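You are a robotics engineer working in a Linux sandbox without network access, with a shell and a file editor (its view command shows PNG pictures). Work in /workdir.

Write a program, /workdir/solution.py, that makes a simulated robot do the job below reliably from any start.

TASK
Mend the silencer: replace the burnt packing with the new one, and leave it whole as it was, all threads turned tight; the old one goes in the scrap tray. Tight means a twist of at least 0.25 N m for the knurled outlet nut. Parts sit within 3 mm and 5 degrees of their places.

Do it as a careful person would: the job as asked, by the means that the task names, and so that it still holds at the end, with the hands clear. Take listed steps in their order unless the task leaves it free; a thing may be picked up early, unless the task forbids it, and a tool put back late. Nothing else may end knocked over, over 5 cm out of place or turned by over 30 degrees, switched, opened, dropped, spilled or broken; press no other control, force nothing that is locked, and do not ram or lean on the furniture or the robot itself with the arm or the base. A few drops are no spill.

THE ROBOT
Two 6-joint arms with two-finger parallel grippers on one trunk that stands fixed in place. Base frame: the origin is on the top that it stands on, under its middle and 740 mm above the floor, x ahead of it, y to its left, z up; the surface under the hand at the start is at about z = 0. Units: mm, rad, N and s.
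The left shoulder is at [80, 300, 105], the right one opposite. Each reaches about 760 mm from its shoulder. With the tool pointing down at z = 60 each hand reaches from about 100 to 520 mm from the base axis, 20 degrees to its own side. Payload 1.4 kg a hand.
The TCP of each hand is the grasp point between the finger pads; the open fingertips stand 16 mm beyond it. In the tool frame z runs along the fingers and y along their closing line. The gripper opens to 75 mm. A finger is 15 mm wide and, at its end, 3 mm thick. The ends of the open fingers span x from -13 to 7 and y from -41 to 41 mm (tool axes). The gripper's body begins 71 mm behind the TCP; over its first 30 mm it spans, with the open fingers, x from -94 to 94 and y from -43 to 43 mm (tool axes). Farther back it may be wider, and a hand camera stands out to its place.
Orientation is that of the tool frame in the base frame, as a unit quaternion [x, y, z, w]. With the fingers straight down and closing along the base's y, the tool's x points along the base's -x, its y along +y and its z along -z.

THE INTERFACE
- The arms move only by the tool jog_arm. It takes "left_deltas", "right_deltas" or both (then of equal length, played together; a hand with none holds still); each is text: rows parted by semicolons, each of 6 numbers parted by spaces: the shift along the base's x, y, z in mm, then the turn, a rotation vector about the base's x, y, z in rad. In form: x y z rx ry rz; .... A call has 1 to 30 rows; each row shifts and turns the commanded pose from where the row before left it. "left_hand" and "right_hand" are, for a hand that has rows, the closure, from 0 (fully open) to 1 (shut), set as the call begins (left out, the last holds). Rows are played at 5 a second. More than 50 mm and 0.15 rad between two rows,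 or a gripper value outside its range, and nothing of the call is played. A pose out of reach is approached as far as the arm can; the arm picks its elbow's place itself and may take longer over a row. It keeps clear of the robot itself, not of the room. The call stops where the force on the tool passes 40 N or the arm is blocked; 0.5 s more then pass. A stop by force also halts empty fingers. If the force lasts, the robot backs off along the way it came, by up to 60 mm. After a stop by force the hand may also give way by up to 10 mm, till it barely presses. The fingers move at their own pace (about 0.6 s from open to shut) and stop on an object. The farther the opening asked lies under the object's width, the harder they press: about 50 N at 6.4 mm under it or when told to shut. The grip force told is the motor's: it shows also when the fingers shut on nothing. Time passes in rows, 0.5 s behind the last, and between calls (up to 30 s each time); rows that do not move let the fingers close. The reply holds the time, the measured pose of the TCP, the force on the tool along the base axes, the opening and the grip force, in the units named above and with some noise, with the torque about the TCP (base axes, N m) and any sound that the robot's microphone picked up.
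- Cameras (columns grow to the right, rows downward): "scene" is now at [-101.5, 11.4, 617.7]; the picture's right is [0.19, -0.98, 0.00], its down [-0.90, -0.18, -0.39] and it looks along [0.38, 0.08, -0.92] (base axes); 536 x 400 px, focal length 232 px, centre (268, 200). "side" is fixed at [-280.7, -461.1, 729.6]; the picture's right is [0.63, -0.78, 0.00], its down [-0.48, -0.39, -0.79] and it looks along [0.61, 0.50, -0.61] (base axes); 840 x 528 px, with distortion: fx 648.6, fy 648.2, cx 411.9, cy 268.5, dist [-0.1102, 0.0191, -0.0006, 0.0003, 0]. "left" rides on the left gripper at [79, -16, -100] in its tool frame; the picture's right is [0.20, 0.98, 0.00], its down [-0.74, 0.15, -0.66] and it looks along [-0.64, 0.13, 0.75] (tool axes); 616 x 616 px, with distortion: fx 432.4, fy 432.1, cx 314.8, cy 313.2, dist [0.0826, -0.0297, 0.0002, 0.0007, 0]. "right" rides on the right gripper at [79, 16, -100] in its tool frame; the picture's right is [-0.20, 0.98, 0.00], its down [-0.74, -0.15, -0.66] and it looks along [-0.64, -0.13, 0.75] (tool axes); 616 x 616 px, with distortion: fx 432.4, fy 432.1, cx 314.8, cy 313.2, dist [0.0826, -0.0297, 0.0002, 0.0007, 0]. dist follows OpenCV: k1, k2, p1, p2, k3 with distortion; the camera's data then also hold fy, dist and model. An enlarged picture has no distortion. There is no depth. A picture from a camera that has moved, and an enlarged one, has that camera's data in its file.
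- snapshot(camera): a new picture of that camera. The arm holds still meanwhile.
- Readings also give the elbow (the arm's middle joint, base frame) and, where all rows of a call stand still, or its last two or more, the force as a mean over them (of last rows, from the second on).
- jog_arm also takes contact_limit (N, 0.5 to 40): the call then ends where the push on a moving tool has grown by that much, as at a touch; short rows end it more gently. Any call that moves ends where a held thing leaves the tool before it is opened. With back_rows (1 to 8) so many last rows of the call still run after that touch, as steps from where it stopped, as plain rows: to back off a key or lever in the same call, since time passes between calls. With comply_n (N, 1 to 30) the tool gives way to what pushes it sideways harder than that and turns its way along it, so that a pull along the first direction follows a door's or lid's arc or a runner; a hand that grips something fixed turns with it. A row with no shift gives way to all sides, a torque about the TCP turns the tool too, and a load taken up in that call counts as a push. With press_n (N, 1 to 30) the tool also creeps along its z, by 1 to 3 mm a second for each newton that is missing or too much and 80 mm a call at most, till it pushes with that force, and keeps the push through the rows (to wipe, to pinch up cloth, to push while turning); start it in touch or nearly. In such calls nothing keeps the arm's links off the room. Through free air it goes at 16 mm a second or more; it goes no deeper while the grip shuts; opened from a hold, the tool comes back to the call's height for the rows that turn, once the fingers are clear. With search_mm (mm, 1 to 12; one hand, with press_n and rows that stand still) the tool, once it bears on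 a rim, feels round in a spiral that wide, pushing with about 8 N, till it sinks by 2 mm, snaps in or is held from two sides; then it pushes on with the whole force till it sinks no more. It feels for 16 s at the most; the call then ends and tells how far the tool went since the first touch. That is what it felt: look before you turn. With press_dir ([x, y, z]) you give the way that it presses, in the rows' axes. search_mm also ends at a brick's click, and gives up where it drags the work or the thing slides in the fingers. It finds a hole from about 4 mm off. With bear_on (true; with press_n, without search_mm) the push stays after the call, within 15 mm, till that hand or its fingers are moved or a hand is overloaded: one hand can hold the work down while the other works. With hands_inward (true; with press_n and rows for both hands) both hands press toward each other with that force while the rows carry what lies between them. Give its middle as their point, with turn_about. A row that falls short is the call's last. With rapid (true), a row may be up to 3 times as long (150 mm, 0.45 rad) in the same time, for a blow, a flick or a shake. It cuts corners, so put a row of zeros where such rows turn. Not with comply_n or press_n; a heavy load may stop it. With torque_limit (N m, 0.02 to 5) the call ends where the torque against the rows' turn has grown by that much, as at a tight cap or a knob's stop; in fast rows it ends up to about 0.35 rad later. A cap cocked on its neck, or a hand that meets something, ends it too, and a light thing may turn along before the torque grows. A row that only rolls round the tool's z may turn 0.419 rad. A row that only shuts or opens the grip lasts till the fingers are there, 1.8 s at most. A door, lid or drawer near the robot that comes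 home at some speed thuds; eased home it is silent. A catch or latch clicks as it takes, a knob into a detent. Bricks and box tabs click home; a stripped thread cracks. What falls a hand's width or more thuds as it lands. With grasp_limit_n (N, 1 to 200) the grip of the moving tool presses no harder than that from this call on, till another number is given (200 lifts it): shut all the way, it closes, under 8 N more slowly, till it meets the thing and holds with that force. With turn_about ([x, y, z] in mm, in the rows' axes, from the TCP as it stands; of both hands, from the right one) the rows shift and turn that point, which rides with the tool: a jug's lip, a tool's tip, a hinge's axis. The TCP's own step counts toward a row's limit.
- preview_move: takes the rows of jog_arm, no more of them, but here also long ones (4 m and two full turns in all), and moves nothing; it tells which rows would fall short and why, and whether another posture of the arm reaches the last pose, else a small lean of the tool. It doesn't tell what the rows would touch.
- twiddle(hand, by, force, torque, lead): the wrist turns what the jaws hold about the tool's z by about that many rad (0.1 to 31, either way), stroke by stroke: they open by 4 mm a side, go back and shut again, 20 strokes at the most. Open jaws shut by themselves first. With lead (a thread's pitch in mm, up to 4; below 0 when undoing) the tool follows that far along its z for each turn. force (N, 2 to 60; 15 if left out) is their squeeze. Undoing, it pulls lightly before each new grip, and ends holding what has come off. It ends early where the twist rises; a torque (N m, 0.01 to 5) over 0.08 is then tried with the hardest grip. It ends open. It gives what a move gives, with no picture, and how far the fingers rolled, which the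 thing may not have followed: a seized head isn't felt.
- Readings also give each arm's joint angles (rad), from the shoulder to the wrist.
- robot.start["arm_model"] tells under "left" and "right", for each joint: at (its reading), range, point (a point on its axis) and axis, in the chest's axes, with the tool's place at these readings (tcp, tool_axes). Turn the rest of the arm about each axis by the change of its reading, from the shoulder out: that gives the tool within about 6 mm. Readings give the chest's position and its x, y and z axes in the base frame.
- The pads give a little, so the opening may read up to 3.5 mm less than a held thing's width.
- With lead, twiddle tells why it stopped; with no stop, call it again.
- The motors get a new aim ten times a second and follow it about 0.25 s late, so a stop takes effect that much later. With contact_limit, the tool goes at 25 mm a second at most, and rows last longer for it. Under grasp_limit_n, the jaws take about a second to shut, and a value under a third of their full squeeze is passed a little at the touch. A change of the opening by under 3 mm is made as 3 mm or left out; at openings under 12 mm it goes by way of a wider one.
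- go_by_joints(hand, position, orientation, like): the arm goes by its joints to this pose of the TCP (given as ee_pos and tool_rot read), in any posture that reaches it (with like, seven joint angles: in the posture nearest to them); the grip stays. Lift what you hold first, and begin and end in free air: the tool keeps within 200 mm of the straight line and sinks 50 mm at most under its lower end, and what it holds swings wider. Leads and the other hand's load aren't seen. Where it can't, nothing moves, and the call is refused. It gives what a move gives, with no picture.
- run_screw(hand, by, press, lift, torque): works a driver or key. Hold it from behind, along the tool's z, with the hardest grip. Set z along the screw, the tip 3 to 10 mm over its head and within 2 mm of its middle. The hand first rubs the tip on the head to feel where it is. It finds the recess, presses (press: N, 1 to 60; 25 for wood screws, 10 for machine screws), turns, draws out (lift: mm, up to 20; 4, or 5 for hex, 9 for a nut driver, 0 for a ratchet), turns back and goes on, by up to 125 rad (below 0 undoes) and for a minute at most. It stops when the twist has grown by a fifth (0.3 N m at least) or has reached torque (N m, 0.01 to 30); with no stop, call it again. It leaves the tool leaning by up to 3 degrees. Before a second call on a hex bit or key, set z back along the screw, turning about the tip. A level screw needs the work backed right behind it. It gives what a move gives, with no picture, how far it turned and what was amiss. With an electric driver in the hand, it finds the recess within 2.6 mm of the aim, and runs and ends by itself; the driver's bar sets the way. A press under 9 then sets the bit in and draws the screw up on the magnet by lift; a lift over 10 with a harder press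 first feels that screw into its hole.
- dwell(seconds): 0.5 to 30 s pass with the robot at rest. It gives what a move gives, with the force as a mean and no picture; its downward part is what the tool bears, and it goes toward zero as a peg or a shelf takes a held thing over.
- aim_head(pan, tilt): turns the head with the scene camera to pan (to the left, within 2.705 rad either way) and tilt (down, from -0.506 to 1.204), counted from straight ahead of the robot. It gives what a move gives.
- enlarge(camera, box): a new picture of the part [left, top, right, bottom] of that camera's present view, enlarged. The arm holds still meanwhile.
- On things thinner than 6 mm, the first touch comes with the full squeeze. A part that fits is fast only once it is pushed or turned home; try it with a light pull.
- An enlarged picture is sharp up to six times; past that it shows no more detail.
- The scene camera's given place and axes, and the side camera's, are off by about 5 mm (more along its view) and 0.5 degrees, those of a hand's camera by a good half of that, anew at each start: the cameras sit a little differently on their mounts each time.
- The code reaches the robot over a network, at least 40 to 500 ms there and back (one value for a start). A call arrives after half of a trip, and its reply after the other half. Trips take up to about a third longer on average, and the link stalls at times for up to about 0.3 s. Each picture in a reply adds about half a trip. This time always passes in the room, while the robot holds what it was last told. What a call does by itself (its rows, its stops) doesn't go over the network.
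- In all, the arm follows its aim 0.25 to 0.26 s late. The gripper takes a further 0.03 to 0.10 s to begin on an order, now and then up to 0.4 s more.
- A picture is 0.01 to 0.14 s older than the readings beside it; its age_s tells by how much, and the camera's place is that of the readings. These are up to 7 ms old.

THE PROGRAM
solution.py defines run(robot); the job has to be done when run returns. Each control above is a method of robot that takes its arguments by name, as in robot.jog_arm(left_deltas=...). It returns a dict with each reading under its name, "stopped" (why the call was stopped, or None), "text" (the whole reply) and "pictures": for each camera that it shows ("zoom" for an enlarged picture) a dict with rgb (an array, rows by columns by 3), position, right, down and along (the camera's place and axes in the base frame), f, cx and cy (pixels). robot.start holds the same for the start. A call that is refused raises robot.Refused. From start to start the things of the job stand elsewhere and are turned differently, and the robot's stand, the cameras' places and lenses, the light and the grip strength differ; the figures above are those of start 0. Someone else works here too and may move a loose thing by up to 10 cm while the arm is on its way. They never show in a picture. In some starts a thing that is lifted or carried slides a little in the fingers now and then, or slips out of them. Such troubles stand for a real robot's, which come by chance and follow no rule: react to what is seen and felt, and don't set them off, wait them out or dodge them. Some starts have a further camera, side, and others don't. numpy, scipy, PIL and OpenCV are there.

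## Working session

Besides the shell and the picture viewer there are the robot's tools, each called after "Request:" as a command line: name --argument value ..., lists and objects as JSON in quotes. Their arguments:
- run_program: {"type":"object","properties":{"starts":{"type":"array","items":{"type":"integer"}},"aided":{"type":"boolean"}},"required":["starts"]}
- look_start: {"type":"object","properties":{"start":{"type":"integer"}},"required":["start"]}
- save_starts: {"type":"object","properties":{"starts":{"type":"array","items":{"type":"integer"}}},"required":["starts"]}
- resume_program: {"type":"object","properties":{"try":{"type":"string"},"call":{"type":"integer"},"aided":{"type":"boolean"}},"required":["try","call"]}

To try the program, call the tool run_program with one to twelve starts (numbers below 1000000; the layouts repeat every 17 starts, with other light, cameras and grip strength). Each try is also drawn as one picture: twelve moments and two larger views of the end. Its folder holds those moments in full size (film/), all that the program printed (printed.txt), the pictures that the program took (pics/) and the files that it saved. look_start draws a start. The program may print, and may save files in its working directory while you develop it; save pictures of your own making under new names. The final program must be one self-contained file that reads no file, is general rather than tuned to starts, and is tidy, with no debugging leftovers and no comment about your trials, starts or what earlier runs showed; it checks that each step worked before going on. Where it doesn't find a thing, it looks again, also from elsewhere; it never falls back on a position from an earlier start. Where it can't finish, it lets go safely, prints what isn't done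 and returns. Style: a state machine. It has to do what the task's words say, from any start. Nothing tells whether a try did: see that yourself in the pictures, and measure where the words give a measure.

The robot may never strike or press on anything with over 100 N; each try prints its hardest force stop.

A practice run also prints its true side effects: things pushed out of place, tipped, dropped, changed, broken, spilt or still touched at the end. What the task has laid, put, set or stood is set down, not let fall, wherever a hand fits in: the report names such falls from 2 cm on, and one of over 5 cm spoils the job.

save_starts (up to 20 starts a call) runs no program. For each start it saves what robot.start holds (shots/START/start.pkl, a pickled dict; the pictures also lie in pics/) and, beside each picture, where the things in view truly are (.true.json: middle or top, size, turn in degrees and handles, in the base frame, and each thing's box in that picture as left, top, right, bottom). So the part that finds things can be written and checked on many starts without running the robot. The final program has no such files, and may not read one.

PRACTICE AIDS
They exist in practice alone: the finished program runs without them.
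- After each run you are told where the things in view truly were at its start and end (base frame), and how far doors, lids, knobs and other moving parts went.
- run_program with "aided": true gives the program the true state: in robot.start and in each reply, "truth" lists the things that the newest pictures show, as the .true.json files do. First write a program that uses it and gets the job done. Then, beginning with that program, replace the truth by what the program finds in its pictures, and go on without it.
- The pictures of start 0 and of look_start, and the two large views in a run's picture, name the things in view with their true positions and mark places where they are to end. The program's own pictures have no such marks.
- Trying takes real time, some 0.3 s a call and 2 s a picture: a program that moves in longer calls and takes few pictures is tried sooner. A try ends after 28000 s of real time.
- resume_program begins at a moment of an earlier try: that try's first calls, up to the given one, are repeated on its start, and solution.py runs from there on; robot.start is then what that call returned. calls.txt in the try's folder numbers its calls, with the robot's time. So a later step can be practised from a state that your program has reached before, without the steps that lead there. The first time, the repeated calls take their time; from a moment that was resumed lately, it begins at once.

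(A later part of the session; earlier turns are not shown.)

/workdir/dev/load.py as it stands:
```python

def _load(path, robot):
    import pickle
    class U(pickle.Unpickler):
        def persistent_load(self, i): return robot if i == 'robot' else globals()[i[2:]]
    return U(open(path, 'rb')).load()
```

```bash
cd /workdir && cat src/50_scene.py src/60_plan.py
```

```text
# --------------------------------------------------------------------- scene

FIXTURE, TABLE, TRAY, HAND, LOST = "fixture", "table", "tray", "hand", "lost"
CELL = 4.0
GRID = np.stack(np.meshgrid(np.arange(-120, 761, CELL), np.arange(-700, 701, CELL), 0, indexing="ij"), -1)[:, :, 0]

# Tests for a paint, on red, green and blue as shares of the table's brightness.
HUES = {"red": lambda r, g, b: (r > 2 * g) & (r > 1.8 * b) & (g < 1.3 * b + 0.03) & (r > 0.3),
        "orange": lambda r, g, b: (r > 1.35 * g) & (g > 1.35 * b) & (r > 0.3),
        "teal": lambda r, g, b: (g > 1.5 * r) & (b > 1.3 * r) & (g > 0.2),
        "white": lambda r, g, b: (g > 1.1) & (r > 1.1),
        "brown": lambda r, g, b: (r < 0.65) & (r > 1.15 * b),
        "dark": lambda r, g, b: (r + g + b < 2.0) & (r < 1.15 * b) & (g < 1.3 * r)}


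@dataclass(eq=False)
class Part:
    name: str
    shape: object
    hue: str
    seat: float = 0.0  # height of its middle when it sits on the fixture
    gates: tuple = ()  # heights of its middle at which it has to pass an edge on its way down to there
    squeeze: float = 0.0
    where: str = LOST
    pose: np.ndarray = None

    @property
    def group(self):
        return [(self.shape, np.eye(4))]

    @property
    def flat(self):
        return self.shape.top < 15

    @property
    def opening(self):
        return min(2 * self.shape.radius + 18, Arm.WIDEST)

    @property
    def approach(self):
        """How far the open hand draws back along its fingers to be clear of it."""
        return 30.0 if self.flat else self.shape.span + 20


def blurred(image, mm):
    return cv2.GaussianBlur(image.astype(np.float32), (0, 0), mm / CELL)


def from_above(view, height):
    """The view on the grid at this height: colours as shares of the table's, and where it is bare."""
    pixels = view.project(GRID + Z * height)
    shown = view.shows(pixels, 0) & ((GRID - view.eye) @ view.pose[:3, 2] > 40)
    colours = view.colours(pixels) * shown[..., None]
    near = shown & (np.abs(GRID[..., 0] - 230) < 200) & (np.abs(GRID[..., 1]) < 400)
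    colours /= np.median(colours[near]) + 1 if near.any() else 255
    shade = np.log(colours + 0.1)
    slope = length(np.concatenate(np.gradient(shade, axis=(0, 1)), -1))
    plain = (slope < 0.06) & (np.abs(shade.mean(-1)) < 0.55) & (np.ptp(shade, axis=-1) < 0.15)
    plain = cv2.morphologyEx(plain.astype(np.uint8), cv2.MORPH_OPEN, np.ones((3, 3)))
    _, labels = cv2.connectedComponents(plain, connectivity=4)
    sizes = np.bincount(labels[GRID[..., 0] < 400], minlength=labels.max() + 1)
    bare = (sizes[labels] > 600) & (plain > 0)
    light = (blurred(colours * bare[..., None], 40) + 0.01) / (blurred(bare, 40)[..., None] + 0.01)
    return colours / light, bare


def covered(view, height, solids, margin):
    """Where these solids stand on the grid, or hide it from the view."""
    points = GRID[::2, ::2] + Z * height
    shares = np.r_[np.linspace(0, 0.25, 12), np.linspace(0.3, 0.85, 12)][:, None, None, None]
    hidden = clearance(points + (view.eye - points) * shares, solids, margin + 1).min(0) < margin
    return cv2.resize(hidden.astype(np.uint8), GRID.shape[1::-1], interpolation=cv2.INTER_NEAREST) > 0


def likely_places(view, hue, height, radius, solids):
    """Places where a thing of this hue and size may be, the likeliest first."""
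    unknown = ~covered(view, height, solids, 3)
    colours, bare = from_above(view, height)
    painted = HUES[hue](*np.moveaxis(colours, -1, 0)) & unknown
    density = blurred(painted * np.where(bare, 0.2, 1), 0.8 * radius)
    peaks = (density == cv2.dilate(density, np.ones((7, 7)))) & (density > 0.04)
    rings = [np.abs(length(GRID - peak) - 1.5 * radius - 25) < 10 for peak in GRID[peaks]]
    scores = np.sqrt(density[peaks]) * [((bare & ~painted) | ~unknown)[ring].mean() ** 2 for ring in rings]
    return GRID[peaks][np.argsort(-scores)[:5]] + Z * height


def painted_share(view, shape, pose, hue, screens):
    """How much of what the view shows of a turned part has the given hue."""
    points = apply(pose, shape.points() * [0.8, 0.8, 0.3])
    pixels = view.project(points)
    seen = view.shows(pixels) & (clearance(view.sight_lines(points), screens, 1).min(0) > 0)
    if not seen.any():
        return 0.0
    around = view.colours(view.project(circle(36) * (shape.span + 12) + place(pose) * (X + Y)))
    return HUES[hue](*(view.colours(pixels[seen])[:, :3] / np.median(around)).T).mean()


class Clutter:
    """Whatever else stands about: a tapering block over each patch that is not bare table."""

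    span = np.inf

    def __init__(self, view, solids):
        _, self.bare = from_above(view, 0)
        busy = (~self.bare & ~covered(view, 0, solids, 16)).astype(np.uint8)
        busy = cv2.morphologyEx(busy, cv2.MORPH_OPEN, np.ones((5, 5)))
        outside, inside = (cv2.distanceTransform(mask, cv2.DIST_L2, 5) for mask in (1 - busy, busy))
        self.field = np.minimum(outside - inside, 1000) * CELL

    def distance(self, points):
        cells = np.clip(np.rint((points - GRID[0, 0])[:, :2] / CELL).astype(int), 0, np.array(self.field.shape) - 1)
        beside = self.field[cells[:, 0], cells[:, 1]] + 0.2 * np.maximum(points[:, 2] - 40, 0)
        return np.maximum(beside, points[:, 2] - 290)


class Table:
    span = np.inf

    @staticmethod
    def distance(points):
        return points[:, 2]


class Head:
    """The camera on the mast."""

    def __init__(self, robot):
        self.robot, self.wide = robot, None
        robot.aim_head(pan=0.0, tilt=1.0)
        self.belief = Belief(np.zeros(6), [4, 4, 7, *[0.45 * DEG] * 3])

    def camera(self, errors):
        return self.wide.told @ nudged(np.eye(4), errors)

    def look(self):
        self.wide = View(self.robot.snapshot(camera="scene")["pictures"]["scene"])
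        self.wide.pose = self.camera(self.belief.mean)
        return self.wide

    def zoom(self, point, radius):
        half = radius * self.wide.scale(point)
        middle = np.clip(self.wide.project(point), half, self.wide.size - half)
        box = [int(v) for v in (*(middle - half), *(middle + half))]
        view = View(self.robot.enlarge(camera="scene", box=box)["pictures"]["zoom"])
        view.pose = self.camera(self.belief.mean)
        return view


class Scene:
    """Where everything is, as last seen."""

    MAST = [(Rod(-20 * Z, 40 * Z, 55), np.eye(4)), (Rod(80 * Z, [-190, 0, 480], 45), np.eye(4))]
    THREAD = 6.0  # how far the nut runs down its thread
    DOUBT = spread([4, 4, 2], 2)  # how far two cameras may differ on where a thing is

    def __init__(self, robot, arms):
        self.head, self.arms = Head(robot), arms
        self.tray = Part("scrap tray", Tray(), "dark")
        self.old = Part("burnt packing", packing("dark", "pale"), "brown", 59, (166,), 15)
        self.new = Part("new packing", packing("white", "white"), "white", 59, (166,), 15)
        self.can = Part("can", CAPPED_CAN, "teal", 59, (176, 139, 94, 69), 30)
        self.cap = Part("end cap", CAP, "dark", 106, (141, 114), 25)
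        self.nut = Part("nut", NUT, "orange", 124.4, (139.3,), 45)
        self.fixture = self.clutter = None

    @property
    def parts(self):
        """From the bottom up; the cap counts as part of the can as long as it sits in it."""
        return [self.old, self.new, self.can, *([self.cap] if self.can.shape is CAN else []), self.nut]

    @property
    def stack(self):
        return [part for part in self.parts if part.where == FIXTURE]

    def seat(self, part):
        return self.fixture @ shift(Z * part.seat)

    def seated(self, part):
        leeway = 3.5 + self.THREAD * (part is self.nut)
        return part.where == FIXTURE and bool(part.pose[2, 3] < part.seat + leeway)

    def things(self, but=()):
        """The known things that lie or stand somewhere."""
        loose = [part for part in (self.tray, *self.parts) if part.where not in (HAND, LOST) and part not in but]
        return [(Fixture(), self.fixture)] * (self.fixture is not None) + [(part.shape, part.pose) for part in loose]

    def screens(self, but=()):
        """Everything known that may stand in a picture's way."""
        return self.things(but) + self.MAST + [solid for arm in self.arms for solid in arm.solids()]

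    def obstacles(self, arm, but=()):
        """What this arm must keep clear of, the table first."""
        other = [solid for other in self.arms if other is not arm for solid in other.solids()]
        clutter = [(self.clutter, np.eye(4))] if self.clutter else []
        return [(Table, np.eye(4)), *self.things(but), *self.MAST, *arm.foot_solids(), *other, *clutter]

    def update(self, view):
        """Check the loose things against a view, and look for those that are not where they were."""
        if self.fixture is None and not (view is self.head.wide and self.find_fixture(view)):
            return
        for part in (self.tray, self.old, self.new, self.can, self.nut):
            self.keep_track(part, view)
        if self.can.where != LOST and self.nut.where != FIXTURE:
            self.check_cap(view)
        if self.cap in self.parts:
            self.keep_track(self.cap, view)

    def missing(self):
        return [part for part in (self.tray, *self.parts) if part.where == LOST]

    def keep_track(self, part, view):
        if part.where == LOST:
            if not self.find_on_core(part, view):
                self.find(part, view, np.inf)
        elif part.where != FIXTURE and not self.confirm(part, view):
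            self.find(part, view, 140)
        if part is not self.tray and part.where in (TABLE, TRAY):
            inside = self.tray.where != LOST and (np.abs(place(inverse(self.tray.pose) @ part.pose))[:2] < Tray.HALF).all()
            part.where = TRAY if inside else TABLE

    def closer(self, view, point, radius):
        return self.head.zoom(point, radius) if view is self.head.wide else view

    def find_fixture(self, view):
        """The silencer as it is at first; from here on it is what all else is measured from."""
        parts = [self.can, self.nut]
        group = [(Fixture(), np.eye(4))] + [(part.shape, shift(Z * part.seat)) for part in parts]
        for point in likely_places(view, "red", 5, 55, self.screens()):
            close = self.head.zoom(point + 50 * Z, 125)
            guesses = shift(point * (X + Y)) @ spin(Z, np.arange(8) * np.pi / 8)
            fit = fit_pose(close, group, guesses, spread([15, 15, 7], [0.6, 0.6, 12]))
            if fit.score > 0.6:
                sight = place(fit.pose) - close.eye
                self.fixture = aligned(shift(-0.7 * sight * fit.pose[2, 3] / sight[2]) @ fit.pose, Z)
                self.fixture[2, 3] = 0
                self.head.belief.learn(close, self.head.camera, group, self.fixture)
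                view.pose = self.head.camera(self.head.belief.mean)
                for part in (*parts, self.old):
                    part.pose, part.where = self.seat(part), FIXTURE
                return True
        return False

    def recognise(self, part, view, guesses, covariance):
        """The pose of the part if the view shows both its outline and its colour there, else None."""
        screens = self.screens([part])
        fit = fit_pose(view, part.group, guesses, covariance, screens)
        shown = fit.merit > 0.47 and painted_share(view, part.shape, fit.pose, part.hue, screens) > 0.15
        return fit.pose if shown else None

    def confirm(self, part, view):
        close = self.closer(view, place(part.pose), part.shape.span + 25)
        return self.recognise(part, close, [part.pose], self.DOUBT) is not None

    def find(self, part, view, within):
        """Search the table for the part, up to so far from where it was."""
        shape = part.shape
        height = min(shape.radius, (shape.top - shape.bottom) / 2)
        for point in likely_places(view, part.hue, height, shape.radius, self.screens([part])):
            if part.pose is None or length(point - place(part.pose)) < within:
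                close = self.closer(view, point, shape.span + 30)
                guesses = shift(point * (X + Y)) @ shape.rests()
                pose = self.recognise(part, close, guesses, spread([12, 12, 1], [1, 1, 14]))
                if pose is not None and clearance(apply(pose, shape.points()), self.things([part])).min() > -6:
                    part.pose, part.where = pose, TABLE
                    return

    def find_on_core(self, part, view):
        """See whether a part that got away has slid down the core."""
        if part.pose is None or not part.gates or length((place(part.pose) - place(self.fixture))[:2]) > 60:
            return False
        heights = np.array([part.seat + self.THREAD * (part is self.nut), *part.gates])
        close = self.closer(view, place(self.fixture) + 110 * Z, 110)
        pose = self.recognise(part, close, self.fixture @ shift(np.outer(heights, Z)), spread([1.5, 1.5, 3], 1.5))
        if pose is not None:
            part.pose, part.where = pose, FIXTURE
        return pose is not None

    def check_cap(self, view):
        """See whether the cap sits in the can, and in which end."""
        can, cap = self.can, self.cap
        close = self.closer(view, place(can.pose), 90)
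        seen = self.recognise(can, close, [can.pose], self.DOUBT)
        if seen is None:
            return
        screens = self.screens([can, cap]) + [(CAN, seen)]
        flips = [flip for flip in (np.eye(4), spin(X, np.pi)) if (seen @ flip)[2, 2] > -0.5]
        fits = [fit_pose(close, cap.group, [seen @ flip @ shift(Z * (cap.seat - can.seat))], spread(1, 1), screens)
                for flip in flips]
        best = int(np.argmax([fit.merit for fit in fits]))
        if fits[best].score > 0.55:
            can.shape, can.pose = CAPPED_CAN, can.pose @ flips[best]
        elif can.shape is CAPPED_CAN and fits[0].count > 25:
            can.shape, cap.pose, cap.where = CAN, fits[0].pose, LOST
# ------------------------------------------------------------------ planning

AROUND = spin(Z, np.arange(36) * np.pi / 18)
END_ON = -38  # the tilt of a grip, in degrees, at which the hand's camera sees the part end on


@dataclass
class Berth:
    """A place where a part rests, and the height from which it comes straight down to it."""

    where: str
    pose: np.ndarray
    lift: float


def grips_for(part):
    """Poses of the part between the fingers, and how much each falls short of the ideal."""
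    if part.flat:
        choices = [(tilt, 0, 10.5, abs(tilt) / 40) for tilt in (*range(-25, 26, 5), -75, -65, -55, 55, 65, 75)]
    else:
        tilts = {tilt: abs(abs(tilt) - 45) / 50 + max(30 - abs(tilt - END_ON), 0) / 50 for tilt in range(-85, 86, 10)}
        choices = [(tilt, height, 0, cost + abs(height - 8) / 60)
                   for tilt, cost in tilts.items() for height in (-4, 8, 20)]
    tools = [tool_pose(Z * height, 0, tilt * DEG) @ shift(-Z * depth) for tilt, height, depth, _ in choices]
    return inverse(np.array(tools)), np.array([choice[3] for choice in choices])


class Planner:
    """Chooses grips, stances and ways that the joints allow and that touch nothing."""

    # Changes of shoulder, elbow and wrist that raise the hand where a straight rise is out of reach.
    FOLDS = np.array([[0, lean, elbow, wrist, 0, 0] for lean, elbow, wrist in (
        (-0.1, 0, 0), (-0.2, 0, 0), (0, -0.15, 0), (0, -0.3, 0), (-0.2, -0.2, 0), (-0.4, 0.2, 0), (-0.2, 0, -0.3))])

    def __init__(self, scene):
        self.scene = scene
        self.shunned = []  # tool poses that have led to trouble

    def seat(self, part):
        return Berth(FIXTURE, self.scene.seat(part), part.gates[0] + 10 - part.seat)

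    @staticmethod
    def berth_of(part):
        if part.where == FIXTURE:
            return Berth(FIXTURE, part.pose, max(part.gates[0] + 10 - part.pose[2, 3], 10))
        sunk = max(-apply(part.pose, part.shape.points())[:, 2].min(), 0)
        return Berth(part.where, shift(Z * sunk) @ part.pose, 45)

    def in_tray(self, part):
        for offset in (0 * X, -20 * X, 25 * Y, -25 * Y):
            yield Berth(TRAY, self.scene.tray.pose @ shift(offset + Z * Tray.FLOOR) @ part.shape.standing(), 55)

    def parking(self, arm, part):
        """Bare spots within easy reach of the arm and well away from everything else."""
        scene = self.scene
        cost = length(GRID - place(scene.fixture)) / 400 + np.abs(length(GRID - arm.chain.foot) - 290) / 120
        for _, pose in scene.things([part]):
            cost += np.maximum(200 - length((GRID - place(pose))[..., :2]), 0) / 50
        cost += np.maximum(110 - clearance(GRID + 30 * Z, scene.obstacles(arm, [part])[1:], 110), 0) / 20
        cost[(blurred(scene.clutter.bare, 20) < 0.9) | (GRID[..., 0] < 120)] = np.inf
        spots = []
        for _ in range(3):
            spots.append(GRID[np.unravel_index(cost.argmin(), cost.shape)])
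            cost[length(GRID - spots[-1]) < 70] = np.inf
        for rest in (part.shape.standing(), *part.shape.lying(np.arange(8) * np.pi / 4)):
            yield from (Berth(TABLE, shift(spot) @ rest, 35) for spot in spots)

    def stances(self, arm, part, berth, grips):
        """Tool poses all round the berth for each grip, and their merit; -inf where they won't do."""
        tools = berth.pose @ AROUND @ inverse(grips)[:, None]
        backed = tools @ shift(-Z * part.approach)
        q = arm.joints(np.array([tools, backed, shift(Z * berth.lift) @ tools]))
        margin = arm.margin(q).min(0)
        able = (margin > 0.07) & (np.abs(q[..., 4]).max(0) < 1.25)
        for pose in self.shunned:
            apart = difference(tools, pose)
            able &= (length(apart[..., :3]) > 150) | (length(apart[..., 3:]) > 12 * DEG)
        merit = np.full(able.shape, -np.inf)
        if able.any():
            q = q[:2, able]
            fingers, body = np.min(arm.room(q, part.opening, self.scene.obstacles(arm, [part])), 1)
            body = np.minimum(body, arm.room(q[0], part.opening, [(part.shape, berth.pose)])[1] + 3)
            least = 0.5 if part.flat else 3
            ease = (3 * np.minimum(margin[able], 0.3) - 0.4 * np.abs(q[0, :, 4]) - 0.15 * np.abs(q[0, :, 5])
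                    + np.minimum(body, 25) / 40 + np.minimum(fingers, 10) / 20
                    - max(length(place(berth.pose) - arm.chain.foot) - 380, 0) / 250)
            merit[able] = np.where((fingers > least) & (body > 8), ease, -np.inf)
        return tools, merit

    def grasp(self, part, source, berths_for):
        """The best arm, tool pose and grip for taking a part from source to one of an arm's berths."""
        grips, costs = grips_for(part)
        ends = [source.pose]
        if source.pose[2, 2] < 0.9 and part.shape.reversible:
            ends.append(source.pose @ spin(X, np.pi))
        best, choice = -np.inf, None
        for arm in self.scene.arms:
            starts = [self.stances(arm, part, Berth(source.where, end, source.lift), grips) for end in ends]
            tools, taking = (np.concatenate(column, 1) for column in zip(*starts))
            usable = np.isfinite(taking).any(1)
            for berth in berths_for(arm) if usable.any() else ():
                merit = taking.max(1) - costs
                merit[usable] += self.stances(arm, part, berth, grips[usable])[1].max(1)
                k = merit.argmax()
                if merit[k] > best:
                    best, choice = merit[k], (arm, tools[k, taking[k].argmax()], grips[k])
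                if np.isfinite(merit[k]):
                    break
        return choice

    def placement(self, arm, berths):
        """The first berth that suits the held part, the tool pose, and how far short the hand must stop."""
        for berth in berths:
            for gap in (0, 4, 8, 14):
                raised = Berth(berth.where, shift(Z * gap) @ berth.pose, berth.lift - gap)
                tools, merit = self.stances(arm, arm.part, raised, arm.grip[None])
                if np.isfinite(merit).any():
                    return berth, shift(-Z * gap) @ tools[0, merit.argmax()], gap
        raise Trouble(f"the {arm.part.name} cannot be put down the way it is held")

    def stroke(self, part):
        """The arm and the longest sweep of tool poses, anticlockwise, for turning the nut."""
        grips, costs = grips_for(part)
        grips, costs = grips[costs < 1], costs[costs < 1]
        best, choice = 3, None
        for arm in self.scene.arms:
            tools, merit = self.stances(arm, part, self.seat(part), grips)
            for k, able in enumerate(np.isfinite(merit)):
                for first in np.flatnonzero(able & ~np.roll(able, 1)):
                    count = np.roll(able, -first).argmin()
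                    if count - 8 * costs[k] > best:
                        best, choice = count - 8 * costs[k], (arm, np.roll(tools[k], -first, 0)[:count])
        if choice is None:
            raise Trouble("no hand has room to turn the nut")
        return choice

    def vantages(self, arm):
        """Different tool poses, high over the table, from which the hand's camera sees the fixture."""
        aims = apply(arm.nominal_mount, np.outer([230, 280, 330], [0, -0.2, 1]))
        tools = shift(place(self.scene.fixture) + 60 * Z) @ AROUND @ tool_pose(0 * Z, 0, np.arange(8) * 0.1)[:, None]
        q = arm.joints(tools.reshape(-1, 1, 4, 4) @ shift(-aims)).reshape(-1, 6)
        q = q[arm.margin(q) > 0.15]
        q = q[(arm.frames(q)[-1][:, 2, 3] > 175) & (self.gaps(arm, q) > 29)]
        while len(q):
            nearest = q[length(q - arm.joints(arm.pose)).argmin()]
            q = q[length(q - nearest) > 0.6]
            yield arm.frames(nearest)[-1]

    def gaps(self, arm, q):
        """Clearance of the arm and its load at each of these joint angles."""
        solids = self.scene.obstacles(arm)
        gaps = np.minimum(*arm.room(q, arm.width, solids))
        if arm.part:
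            load = arm.frames(q)[-1] @ arm.grip
            gaps = np.minimum(gaps, clearance(apply(load, arm.part.shape.points()), solids, 30).min(-1))
            if arm.part.shape is CAPPED_CAN:
                gaps[load[:, 2, 2] < min(0.94, load[0, 2, 2] - 0.02)] = -np.inf
        return gaps

    def route(self, arm, goal):
        """Tool poses to goal, straight in the joints or by way of higher and nearer poses."""
        ends = [arm.pose, goal]
        first, last = arm.joints(np.array(ends))
        if not np.isfinite(last).all():
            raise Trouble(f"the {arm.side} arm cannot reach that far")
        end_gaps = 0.8 * self.gaps(arm, np.array([first, last])) - 1
        detours = []
        for end in ends:
            out = unit((place(end) - arm.chain.foot) * (X + Y))
            offsets = [Z * up + out * radial for up in (30, 60, 100, 150, 200) for radial in (0, -60, -130, 70)]
            q = arm.joints(np.array([*shift(offsets) @ end, *(end @ shift(-Z * back) for back in (40, 90))]))
            q = np.vstack([q, arm.joints(end) + self.FOLDS])
            detours.append([arm.joints(end), *q[arm.margin(q) > 0.07]])
        known = {}

        def leg(start, end):
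            return np.linspace(start, end, int(np.abs(end - start).max() / 0.035) + 2)

        def narrowest(start, end):
            """The least gap on a leg, leaving out what the closeness to either end excuses."""
            key = (*start, *end)
            if key not in known:
                q = leg(start, end)
                gaps = self.gaps(arm, q)
                excused = gaps > (end_gaps + 50 * np.abs(q[:, None] - [first, last]).max(-1)).min(1)
                known[key] = gaps[~excused].min(initial=np.inf)
            return known[key]

        ways = [np.array([first, a, b, last]) for a in detours[0] for b in detours[1]]
        ways.sort(key=lambda way: length(np.diff(way, axis=0)).sum())
        for least in (18, 8):
            for way in ways:
                if all(narrowest(*way[[k, k + 1]]) > least for k in (0, 2, 1)):
                    return arm.frames(np.vstack([leg(*pair) for pair in zip(way, way[1:])]))[-1]
        raise Trouble(f"no clear way for the {arm.side} arm")
```

```bash
cd /workdir && cat src/70_hands.py src/80_job.py
```

```text
# ------------------------------------------------------------------ handling

def centred_over(berth, pose, height):
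    """The part's pose brought onto the berth's axis, so far above it, with no needless spin."""
    goal = aligned(pose, berth.pose[:3, 2] * np.sign(pose[:3, 2] @ berth.pose[:3, 2]))
    goal[:3, 3] = place(berth.pose) + Z * height
    return goal


class Hands:
    """Takes parts, puts them down and turns the nut, guided by the hand cameras."""

    PITCH = 1.5
    ASIDE = (1.0, 220, 230, 0.45)

    def __init__(self, scene, planner):
        self.scene, self.planner = scene, planner
        self.stance = None  # the tool pose that a hand last set out for

    # Getting about.

    def travel(self, arm, goal):
        """Go to goal by a clear way; where the arm is stopped, go back the way it came."""
        self.stance = goal
        route = self.planner.route(arm, goal)
        stop = arm.follow(route, 0.6 if arm.part else 1.0)
        if stop:
            here = length(arm.joints(route) - arm.joints(arm.pose)).argmin()
            arm.follow(route[max(here - 1, 0)::-1][:12], 0.5)
            raise Trouble(f"the {arm.side} arm stopped: {stop}")

    @staticmethod
    def post(arm, swing, out, up, tilt):
        """A tool pose in the arm's own plane, swung outwards about its foot."""
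        foot = arm.chain.foot
        return shift(foot) @ spin(Z, np.sign(foot[1]) * swing) @ tool_pose([out, 0, up], 0, tilt)

    def resting(self, arm):
        return length(place(arm.pose) - place(self.post(arm, *self.ASIDE))) < 30

    def rest(self, arm):
        """Swing the arm aside, out of the work and of the head's view."""
        if not self.resting(arm):
            self.travel(arm, self.post(arm, *self.ASIDE))

    def back_off(self, arm, distance):
        """Draw the open hand back along its fingers, as far as the joints and the room allow."""
        poses = arm.pose @ shift(np.outer(np.linspace(0, -distance, 13), Z))
        q = arm.joints(poses)
        _, room = arm.room(np.nan_to_num(q), arm.width, self.scene.obstacles(arm))
        count = np.r_[((arm.margin(q) > 0.02) & (room > min(room[0] - 2, 4)))[1:], False].argmin()
        if count:
            arm.note_sag()
            arm.follow(poses[1:count + 1], 0.4)

    # Looking.

    def views(self):
        """Pictures of the table: from the head, then also from each hand in turn as it looks about."""
        scene = self.scene
        yield scene.head.look()
        for arm in scene.arms:
            for swing in (0.9, -0.7, -1.3):
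                self.travel(arm, self.post(arm, swing, 190, 185, 0.15))
                yield scene.head.look()
                yield self.look(arm)
            self.rest(arm)

    def look(self, arm):
        """A picture from the hand, which measures the part in it and calibrates the arm."""
        scene, view = self.scene, arm.look()
        if arm.part:
            self.measure_grip(arm, view)
        if scene.fixture is not None:
            firm = [scene.can] * scene.seated(scene.can)
            group = [(Fixture(), np.eye(4))] + [(part.shape, shift(Z * part.seat)) for part in firm]
            screens = scene.things(firm)[1:] + scene.MAST + arm.hand_solids()
            arm.sightings += arm.belief.learn(view, arm.camera, group, scene.fixture, screens)
        return view

    @staticmethod
    def measure_grip(arm, view):
        """Find the part between the fingers, looking further if it seems to have slid."""
        part, tool = arm.part, arm.pose
        screens, fits = [(Gripper(arm.width), tool)], []
        for mm, degrees, swings in ((1.5, 2, [0]), (6, 8, [0]), (10, 10, [-0.6, -0.3, 0.3, 0.6])):
            guesses = tool @ spin(Y, np.array(swings)) @ arm.grip
            fits.append(fit_pose(view, part.group, guesses, spread([mm, 1, mm], [1, degrees, 1], tool), screens))
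            if fits[-1].score > 0.65:
                break
        best = fits[np.argmax([fit.score - 0.06 * k for k, fit in enumerate(fits)])]
        if best.score < 0.45 or not arm.spans(part):
            raise Trouble(f"the {part.name} is not seen in the hand")
        arm.grip = inverse(tool) @ best.pose

    def sight(self, arm, part):
        """Measure a resting part with the hand camera."""
        view = self.look(arm)
        screens = self.scene.things([part]) + arm.hand_solids()
        slopes = arm.belief.slopes(arm.camera, part.pose)
        loose = spread([1, 1, 2], 0.7) if part.where == FIXTURE else spread([6, 6, 1], [1, 1, 6])
        fit = fit_pose(view, part.group, [part.pose], slopes @ arm.belief.covariance @ slopes.T + loose, screens)
        if fit.score < 0.45:
            part.where = LOST
            raise Trouble(f"the {part.name} is not where it was")
        part.pose = fit.pose

    # Taking.

    def reach_for(self, arm, part, tool):
        """Bring the open fingers round the part, looking at it on the way in."""
        grip = inverse(tool) @ part.pose
        arm.open(part.opening)
        self.travel(arm, tool @ shift(-Z * (part.approach + 8)))
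        for back in (part.approach, 0.4 * part.approach, 0):
            self.sight(arm, part)
            arm.reach(part.pose @ inverse(grip) @ shift(-Z * back), 0.3, 3 if back else 1.5)

    @staticmethod
    def close_on(arm, part):
        arm.shut(part.squeeze)
        if not arm.spans(part):
            raise Trouble(f"the fingers did not close on the {part.name}")

    def lift(self, arm, part):
        """Draw the gripped part straight up and see that it has come along."""
        height, start = self.planner.berth_of(part).lift, arm.pose
        arm.part, arm.grip, part.where = part, inverse(start) @ part.pose, HAND
        for rise in sorted({min(14, height), height}):
            arm.reach(shift(Z * rise) @ start, 0.2, 2.5)
            self.look(arm)

    # Putting down.

    @staticmethod
    def tool_over(arm, berth, height):
        return centred_over(berth, arm.load, height) @ inverse(arm.grip)

    @staticmethod
    def height_over(arm, berth):
        return arm.load[2, 3] - berth.pose[2, 3]

    def steer(self, arm, berth, height):
        """Bring the part to this height over its berth, true on the berth's axis."""
        arm.reach(self.tool_over(arm, berth, height), 0.15, 2)
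        self.look(arm)

    def sink(self, arm, berth, height):
        """Lower the part softly, whether it gets there or comes to bear on something."""
        tool = self.tool_over(arm, berth, height)
        arm.move(line(arm.pose, tool), 0.06)
        self.look(arm)
        return tool

    def pass_gate(self, arm, berth, gate):
        """Lower the part past an edge; if it lands on it, feel round, or lift and aim again."""
        for _ in range(3):
            for above in (9, 6, 3):
                self.steer(arm, berth, gate + above)
            tool = self.sink(arm, berth, gate - 9)
            for radius in (2.5, 4.5):
                if self.height_over(arm, berth) > gate - 4:
                    arm.move([*shift(radius * np.tile(circle(12), (2, 1))) @ tool, tool], 0.06)
                    self.look(arm)
            if self.height_over(arm, berth) <= gate - 4:
                return
        raise Trouble(f"the {arm.part.name} does not go down into its place")

    def clear_core(self, arm):
        """If the held part is still round the core, draw it off upwards."""
        seat = self.planner.seat(arm.part)
        if length((place(arm.load) - place(seat.pose))[:2]) < 15 and self.height_over(arm, seat) < seat.lift - 5:
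            arm.reach(shift(Z * (seat.lift - self.height_over(arm, seat))) @ arm.pose, 0.2, 2.5)

    def put(self, arm, berths):
        """Carry the held part to one of the berths, set it down there and let go."""
        scene, part = self.scene, arm.part
        berth, tool, gap = self.planner.placement(arm, berths)
        self.clear_core(arm)
        self.travel(arm, shift(Z * berth.lift) @ tool)
        view = self.look(arm)
        if berth.where == TRAY and not (scene.confirm(scene.tray, view) or scene.confirm(scene.tray, scene.head.look())):
            scene.tray.where = LOST
            scene.find(scene.tray, scene.head.wide, 140)
            raise Trouble("the scrap tray is not where it was")
        for gate in part.gates if berth.where == FIXTURE else ():
            self.pass_gate(arm, berth, gate - part.seat)
        if not (berth.where == FIXTURE and part is scene.nut):
            self.set_down(arm, berth, gap)
        self.let_go(arm, berth.where)

    def set_down(self, arm, berth, gap):
        if self.height_over(arm, berth) > 12:
            self.steer(arm, berth, 7 + gap / 2)
        for push in (4, 10, 18):
            self.sink(arm, berth, gap / 2 - push)
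            if self.height_over(arm, berth) < gap + (2.5 if berth.where == FIXTURE else 6):
                return
        raise Trouble(f"the {arm.part.name} does not come down to its place")

    def let_go(self, arm, where):
        """Open, draw back, and see where the part has come to rest."""
        part = arm.part
        part.pose, part.where = arm.load, where
        arm.open(part.opening)
        self.back_off(arm, part.approach)
        self.sight(arm, part)

    # Turning the nut.

    def stroke(self, arm, sweep, sense, pace, **options):
        """Swing the open hand back, grip the nut and turn it along the sweep, following the thread."""
        nut = self.scene.nut
        level = shift(Z * (nut.pose[2, 3] - nut.seat)) @ sweep
        here = length(difference(level, arm.pose)[:, 3:]).argmin()
        arm.move(level[here::-1])
        arm.sag[:3] += 0.6 * difference(level[0], arm.pose)[:3]
        self.close_on(arm, nut)
        start = arm.pose
        climb = sense * self.PITCH * np.arange(len(sweep)) / len(AROUND) + min(2 * sense, 0)
        stop = arm.follow(shift(np.outer(climb, Z)) @ level, pace, **options)
        if stop and "torque" not in stop:
            raise Trouble(f"the {arm.side} arm stopped: {stop}")
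        nut.pose = centred_over(self.planner.seat(nut), nut.pose, nut.pose[2, 3] - nut.seat)
        return bool(stop), length(difference(arm.pose, start)[3:])

    @staticmethod
    def comes_away(arm):
        """Pull lightly on what the fingers hold; if it stays, relax again."""
        aim, height = arm.aim, arm.pose[2, 3]
        arm.jog(shift(np.outer([2, 6, 8], Z)) @ aim)
        if arm.pose[2, 3] > height + 4.5:
            return True
        arm.jog([aim])
        return False

    def release_nut(self, arm):
        """Open the fingers; returns how far the nut still is over its seat."""
        nut = self.scene.nut
        arm.open(nut.opening)
        self.sight(arm, nut)
        return nut.pose[2, 3] - nut.seat


# ----------------------------------------------------------------------- job

class Job:
    """The state machine: each state is a method that returns the next state, or None at the end."""

    MOST_STATES, MOST_SETBACKS = 200, 20
    TWIST = 0.4  # N m, with a margin over the 0.25 that is asked

    def __init__(self, robot):
        self.robot = robot
        self.scene = Scene(robot, [Arm(robot, "left"), Arm(robot, "right")])
        self.planner = Planner(self.scene)
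        self.hands = Hands(self.scene, self.planner)
        self.part = self.goal = None  # the part being moved, and where it is to go
        self.deliveries = 0  # tries at putting it down
        self.tight = False

    def run(self):
        state, setbacks = self.survey, 0
        for _ in range(self.MOST_STATES):
            try:
                state = state()
            except (Trouble, self.robot.Refused) as trouble:
                print(f"Setback: {trouble}.")
                state, setbacks = self.recover, setbacks + 1
            if state is None or setbacks > self.MOST_SETBACKS:
                break
        self.stand_down()
        undone = self.undone()
        print("Not done: " + "; ".join(undone) + "." if undone else "The silencer is mended.")

    # States.

    def survey(self):
        """Hands aside, then look until everything is accounted for."""
        scene = self.scene
        for arm in scene.arms:
            self.hands.rest(arm)
        for view in self.hands.views():
            scene.update(view)
            if not scene.missing():
                break
        for arm in scene.arms:
            self.hands.rest(arm)
        if scene.missing():
            raise Trouble("not found: " + ", ".join(part.name for part in scene.missing()))
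        if scene.clutter is None:
            scene.clutter = Clutter(scene.head.look(), scene.screens())
        return self.choose if all(arm.sightings for arm in scene.arms) else self.calibrate

    def calibrate(self):
        """Let each hand see the fixture from a safe distance before it comes near anything."""
        for arm in self.scene.arms:
            for vantage in self.planner.vantages(arm):
                if arm.sightings >= 2:
                    break
                self.hands.travel(arm, vantage)
                self.hands.look(arm)
            self.hands.rest(arm)
        if not all(arm.sightings for arm in self.scene.arms):
            raise Trouble("a hand's camera does not see the fixture")
        return self.choose

    def choose(self):
        """Strip the core of whatever is wrong on it, then build it up in order."""
        scene = self.scene
        stack, wanted = scene.stack, scene.parts[1:]
        if stack != wanted[:len(stack)] or not all(map(scene.seated, stack)):
            self.part, self.goal = stack[-1], TRAY if stack[-1] is scene.old else TABLE
            return self.unscrew_nut if self.part is scene.nut else self.pick_up
        if scene.old.where != TRAY:
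            self.part, self.goal = scene.old, TRAY
            return self.pick_up
        if len(stack) < len(wanted):
            self.part, self.goal = wanted[len(stack)], FIXTURE
            return self.pick_up
        return None if self.tight else self.tighten_nut

    def unscrew_nut(self):
        hands, nut = self.hands, self.scene.nut
        self.tight = False
        arm, sweep = self.reach_for_nut()
        for _ in range(25):
            hands.stroke(arm, sweep, 1, 1.0)
            gripped = arm.pose
            if hands.comes_away(arm):
                nut.pose = arm.pose @ inverse(gripped) @ nut.pose
                self.part, self.goal, self.deliveries = nut, TABLE, 0
                hands.lift(arm, nut)
                return self.deliver
            hands.release_nut(arm)
        raise Trouble("the nut does not come off")

    def pick_up(self):
        """Take the part in a grip that suits its goal, or else a stop on the table on the way there."""
        part = self.part
        choice = self.clear_grasp()
        if choice is None:
            self.goal = TABLE
            choice = self.clear_grasp()
        if choice is None:
            self.planner.shunned.clear()
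            raise Trouble(f"no hand has room to take the {part.name}")
        arm, tool, grip = choice
        part.pose, self.deliveries = tool @ grip, 0
        self.hands.reach_for(arm, part, tool)
        self.hands.close_on(arm, part)
        self.hands.lift(arm, part)
        return self.deliver

    def deliver(self):
        """Put the held part where it is to go; if that keeps failing, on the table for a new grip."""
        arm = self.loaded_arm()
        self.deliveries += 1
        if self.deliveries > 2 or self.goal == TRAY and self.scene.tray.where == LOST:
            self.goal = TABLE
        self.hands.put(arm, self.berths(arm))
        return self.survey

    def tighten_nut(self):
        """Run the nut down until the twist stops it twice in a row; start afresh if it binds or won't bite."""
        hands, nut = self.hands, self.scene.nut
        arm, sweep = self.reach_for_nut()
        heights, stopped = [nut.pose[2, 3] - nut.seat], False
        while not self.tight:
            was_stopped, pace = stopped, 0.3 if stopped else 0.5 if heights[-1] < 2 else 0.8
            stopped, turned = hands.stroke(arm, sweep[::-1], -1, pace, torque_limit=self.TWIST)
            heights.append(hands.release_nut(arm))
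            firm = was_stopped and stopped and turned < 0.5
            self.tight = firm and heights[-1] < 2.2
            if not self.tight and (firm or len(heights) > 8 and heights[-1] > heights[-9] - 1):
                print("Setback: the nut does not run down its thread.")
                hands.back_off(arm, nut.approach)
                return self.unscrew_nut
        hands.back_off(arm, nut.approach)
        return self.survey

    def recover(self):
        """Find out what the hands still hold, get them clear, and go on from there."""
        hands = self.hands
        self.planner.shunned += [hands.stance] * (hands.stance is not None)
        hands.stance = None
        arm = self.loaded_arm()
        if arm:
            arm.jog([arm.aim])
            if arm.spans(arm.part):
                arm.note_sag()
                return self.deliver
            arm.part.pose, arm.part.where = arm.load, LOST
        for arm in self.scene.arms:
            if not hands.resting(arm):
                arm.open()
                hands.back_off(arm, 70)
        return self.survey

    # Helpers of the states.

    def loaded_arm(self):
        return next((arm for arm in self.scene.arms if arm.part), None)

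    def berths(self, arm):
        if self.goal == FIXTURE:
            return [self.planner.seat(self.part)]
        return self.planner.in_tray(self.part) if self.goal == TRAY else self.planner.parking(arm, self.part)

    def clear_grasp(self):
        """The best grasp that the robot does not refuse for being too near itself."""
        for _ in range(40):
            choice = self.planner.grasp(self.part, self.planner.berth_of(self.part), self.berths)
            if choice is None:
                break
            arm, tool, _ = choice
            way = tool @ shift(np.outer([-self.part.approach - 8, -self.part.approach / 2, 5], Z))
            if arm.keeps_clear_of_itself([*way, shift(30 * Z) @ tool]):
                return choice
            self.planner.shunned.append(tool)
        return None

    def reach_for_nut(self):
        nut = self.scene.nut
        arm, sweep = self.planner.stroke(nut)
        nut.pose = centred_over(self.planner.seat(nut), self.scene.seat(nut), nut.pose[2, 3] - nut.seat)
        self.hands.reach_for(arm, nut, shift(Z * (nut.pose[2, 3] - nut.seat)) @ sweep[len(sweep) // 2])
        return arm, sweep

    def stand_down(self):
        """Set down whatever is still held, and take the hands away."""
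        for arm in self.scene.arms:
            try:
                if arm.part:
                    arm.follow(line(arm.pose, shift(-Z * arm.load[2, 3]) @ arm.pose), 0.3, contact_limit=12)
                    arm.part.pose, arm.part.where = arm.load, LOST
                if not self.hands.resting(arm):
                    arm.open()
                    self.hands.back_off(arm, 70)
                    self.hands.rest(arm)
            except (Trouble, self.robot.Refused) as trouble:
                print(f"The {arm.side} hand could not get clear: {trouble}.")

    def undone(self):
        scene = self.scene
        undone = [f"the {part.name} is not in its place" for part in scene.parts[1:] if not scene.seated(part)]
        undone += ["the burnt packing is not in the scrap tray"] * (scene.old.where != TRAY)
        return undone + ["the nut has not been tightened"] * (not self.tight)


def run(robot):
    Job(robot).run()
```

```bash
cd /workdir && cat dev/hooks.py dev/fitlib.py dev/sub.py tr.sh build.sh; nproc; ls runs | tail -20
```

```text
# ---- dev hooks
import pickle, sys, os, time, traceback
np.set_printoptions(precision=1, suppress=True, linewidth=220)
_print0 = print
_TR = open('trace.txt', 'w', buffering=1)
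_ST = {'n': 0, 'clock': 0.0, 'truth': None, 'pic': None, 'k': 0}
_K = np.array([1, 1, 1, 57.3, 57.3, 57.3])
def _t(*a): _print0('%3d %5.1f' % (_ST['n'], _ST['clock']), *a, file=_TR)
def _who(d=2):
    f = sys._getframe(d); n = []
    while f and len(n) < 3:
        if f.f_code.co_name not in ('follow', 'move', 'jog', '_jog', 'learn', '_learn', '<lambda>', 'g'): n.append(f.f_code.co_name)
        f = f.f_back
    return '<'.join(n)
def _truth(name):
    t = _ST['truth']
    if not t: return ''
    t = t['things'] if isinstance(t, dict) else t
    return ' '.join('%s%s/%s' % (o['name'].split()[-1 if 'pack' not in o['name'] else 0], [int(v) for v in o['centre']], o['tilt']) for o in t if 'centre' in o and any(k in o['name'] for k in name))
_jog0 = Arm.jog
def _jog(self, steps, closure=None, **o):
    a0 = self.aim; opts = dict(o); stop = _jog0(self, steps, closure, **o); r = _ST['reply']
    extra = [l for l in r['text'].split('\n') if not l.startswith(('clock', 'left_', 'right_', 'chest', 'head', 'truth')) and 'joints allow' not in l]
    _t(self.side[0], _who(), 'n%d' % len(steps), 'd', difference(steps[-1], a0)[:3], '' if closure is None else 'c%.2f' % closure, opts or '', 'p', place(self.pose), 'lag', difference(self.aim, self.reading) * _K,
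       'F', np.array(r[self.side + '_contact_force']), 'Tz %.2f' % r[self.side + '_torque'][2], 'w', self.width, ('!! ' + str(extra)) if extra else '')
    return stop
Arm.jog = _jog
_fit0 = fit_pose
_NAMES = {'nut': ['nut'], 'can': ['silencer can', 'cap'], 'cap': ['cap'], 'Tra': ['tray'], 'old': ['burnt'], 'new': ['new']}
def fit_pose(view, group, guesses, covariance, screens=()):
    f = _fit0(view, group, guesses, covariance, screens); sh = group[0][0]
    name = type(sh).__name__[:3] if not isinstance(sh, Lathe) else 'nut' if sh is NUT else 'cap' if sh is CAP else 'can' if sh.radius > 28 else 'old' if sh.paints[4] == 'dark' else 'new'
    _t('   fit', name, _who(), 's%.2f n%d' % (f.score, f.count), 'at', place(f.pose), 'tilt %.1f' % (axis_angle(f.pose[:3, 2], Z) / DEG), 'd', difference(f.pose, guesses[0]) * _K if len(guesses) == 1 else '', _truth(_NAMES.get(name, [])))
    if not hasattr(view, 'dbg'):
        view.dbg = np.clip(view.rgb[:, :, ::-1], 0, 255).astype(np.uint8).copy(); view.dbgn = _ST['n']
    o = Outline(view, group, f.pose, screens)
    if len(o.points):
        off, ok = o.match(3)
        for u, g in zip(o.pixels, ok & (abs(off) < 1.5)):
            cv2.circle(view.dbg, (int(u[0] * 16), int(u[1] * 16)), 20, ((0, 255, 255) if name == 'Fix' else (0, 255, 0)) if g else (255, 0, 255), -1, cv2.LINE_AA, 4)
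    cv2.imwrite('o%03d.jpg' % view.dbgn, view.dbg, [cv2.IMWRITE_JPEG_QUALITY, 80])
    if _SAVE_FITS: _FITS.append((view.dbgn, view.cam, name, _who(), view.pose.copy(), group, guesses, covariance, [s for s in screens], f, _ST['truth']))
    return f
_SAVE_FITS = True; _FITS = []
def print(*a, **k):
    if 'file' not in k: _t("==", *a)
    if _ST.setdefault('said', []).count(a) < 2: _print0('@%d' % _ST['n'], *[str(v)[:110] for v in a], **k)
    _ST['said'].append(a)
def _state(name):
    f = getattr(Job, name)
    def g(self):
        _t('==', name, getattr(self.part, 'name', ''), self.goal, [(p.name[:3], p.where[:3]) for p in self.scene.parts] if name == 'choose' else '')
        if name in ('choose', 'recover'): _ST['next'] = self.next = name; _dump('%03d' % _ST['n'])
        return f(self)
    setattr(Job, name, g)
for _n in ('survey', 'calibrate', 'choose', 'unscrew_nut', 'pick_up', 'deliver', 'tighten_nut', 'recover'): _state(_n)
_share0 = painted_share
def painted_share(view, shape, pose, hue, screens):
    v = _share0(view, shape, pose, hue, screens); _t('   share', hue, '%.2f' % v); return v
_run0 = run
def _hook(robot):
    for name in ('snapshot', 'enlarge', 'jog_arm', 'aim_head', 'dwell', 'preview_move'):
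        def wrap(f):
            def g(**k):
                r = f(**k); _ST['n'] += 1; _ST['reply'] = r; _ST['clock'] = r.get('clock', _ST['clock']); _ST['truth'] = r.get('truth'); return r
            return g
        setattr(robot, name, wrap(getattr(robot, name)))
def run(robot):
    _hook(robot)
    try: _run0(robot)
    except Exception:
        _t(traceback.format_exc()); _print0(traceback.format_exc()[-150:]); _dump('crash')
    with open('fits.pkl', 'wb') as f: _P(f).dump(_FITS)
_view0 = View.__init__
def _view(self, picture):
    _view0(self, picture); self.cam = {k: v for k, v in picture.items() if k != 'rgb'}
View.__init__ = _view
_init0 = Job.__init__
def _init(self, robot):
    _init0(self, robot); _ST['job'] = self
Job.__init__ = _init
def _plain(o):
    if isinstance(o, dict): return {k: _plain(v) for k, v in o.items()}
    if isinstance(o, (list, tuple)): return type(o)(_plain(v) for v in o)
    return o
class _P(pickle.Pickler):
    def persistent_id(self, o):
        if o is _ST['job'].robot: return 'robot'
        if isinstance(o, type) and globals().get(o.__name__) is o: return 'g:' + o.__name__
        if isinstance(o, Lathe):
            for n in ('NUT', 'CAN', 'CAP', 'CAPPED_CAN'):
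                if globals()[n] is o: return 'g:' + n
    def reducer_override(self, o):
        if not isinstance(o, type) and globals().get(type(o).__name__) is type(o) and hasattr(o, '__dict__'): return (object.__new__, (type(o),), o.__dict__)
        return NotImplemented
def _dump(tag):
    if 'job' in _ST:
        with open('job_%s.pkl' % tag, 'wb') as f: _P(f).dump(_ST['job'])

exec(open('/workdir/dev/load.py').read())
def _resume(path, n):
    global _run0
    def _run0(robot):
        J = _load('/workdir/runs/' + path + '/job_%03d.pkl' % n, robot); _ST['job'] = J; _ST['n'] = n
        s0 = Job.survey
        def survey(self):
            Job.survey = s0; return getattr(self, self.next)
        Job.survey = survey; J.run()
exec(open('/workdir/dev/env.py').read())
import os
from PIL import Image
class FR:
    def aim_head(s,**k): pass
def job(run,n): return _load('/workdir/runs/%s/job_%s.pkl'%(run,'%03d'%n if isinstance(n,int) else n),FR())
_C={}
def fits(run):
    F=_load('/workdir/runs/%s/fits.pkl'%run,FR())
    idx=[(json.load(open(p)),p[:-5]+'.png') for p in sorted(glob.glob('/workdir/runs/%s/pics/*.json'%run)) if 'true' not in p]
    _C[run]=idx
    return F
def view_of(run,rec):
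    cam=rec[1]
    def d(j): 
        try: return np.abs(np.array(j['position'])-cam['position']).sum()+100*np.abs(np.array(j['along'])-cam['along']).sum()+abs(j['f']-cam['f'])+abs(j['cx']-cam['cx'])+abs(j['cy']-cam['cy'])
        except KeyError: return 1e9
    c=sorted((d(j)+1e-4*abs(int(os.path.basename(p).split('_')[0])-rec[0]*1.08),p) for j,p in _C[run])
    v=View(dict(cam,rgb=np.array(Image.open(c[0][1]).convert('RGB')))); v.pose=rec[4]; v.path=c[0][1]
    return v
def truth_of(rec,key):
    t=rec[10]
    if not t: return None
    t=t['things'] if isinstance(t,dict) else t
    return next((o for o in t if key in o['name'] and 'centre' in o),None)
Lathe.bore=0.0
def sub(p,a,b):
    p='/workdir/'+p; s=open(p).read(); assert s.count(a)==1,(p,a,s.count(a)); open(p,'w').write(s.replace(a,b))
#!/bin/bash
# tr.sh run from to [grep -v pattern]
awk -v a=$2 -v b=$3 '($1+0>=a && $1+0<=b)' runs/$1/trace.txt | grep -Ev "${4:-^$}" | sed -e 's/<transfer//; s/<run//g; s/  */ /g; s/\[ /[/g; s/ \]/]/g' | cut -c1-${5:-175}
#!/bin/bash
# ./build.sh [dev files] -> solution.py
cd /workdir; cat src/*.py "$@" > solution.py; python3 -c "compile(open('solution.py').read(),'s','exec')" && wc -l solution.py
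2
018_start7
019_start11
020_start0
020_start1
020_start10
020_start11
020_start3
020_start4
020_start5
020_start6
020_start8
020_start9
021_start0
022_start1
022_start10
022_start11
022_start3
022_start4
022_start8
023_start8
```

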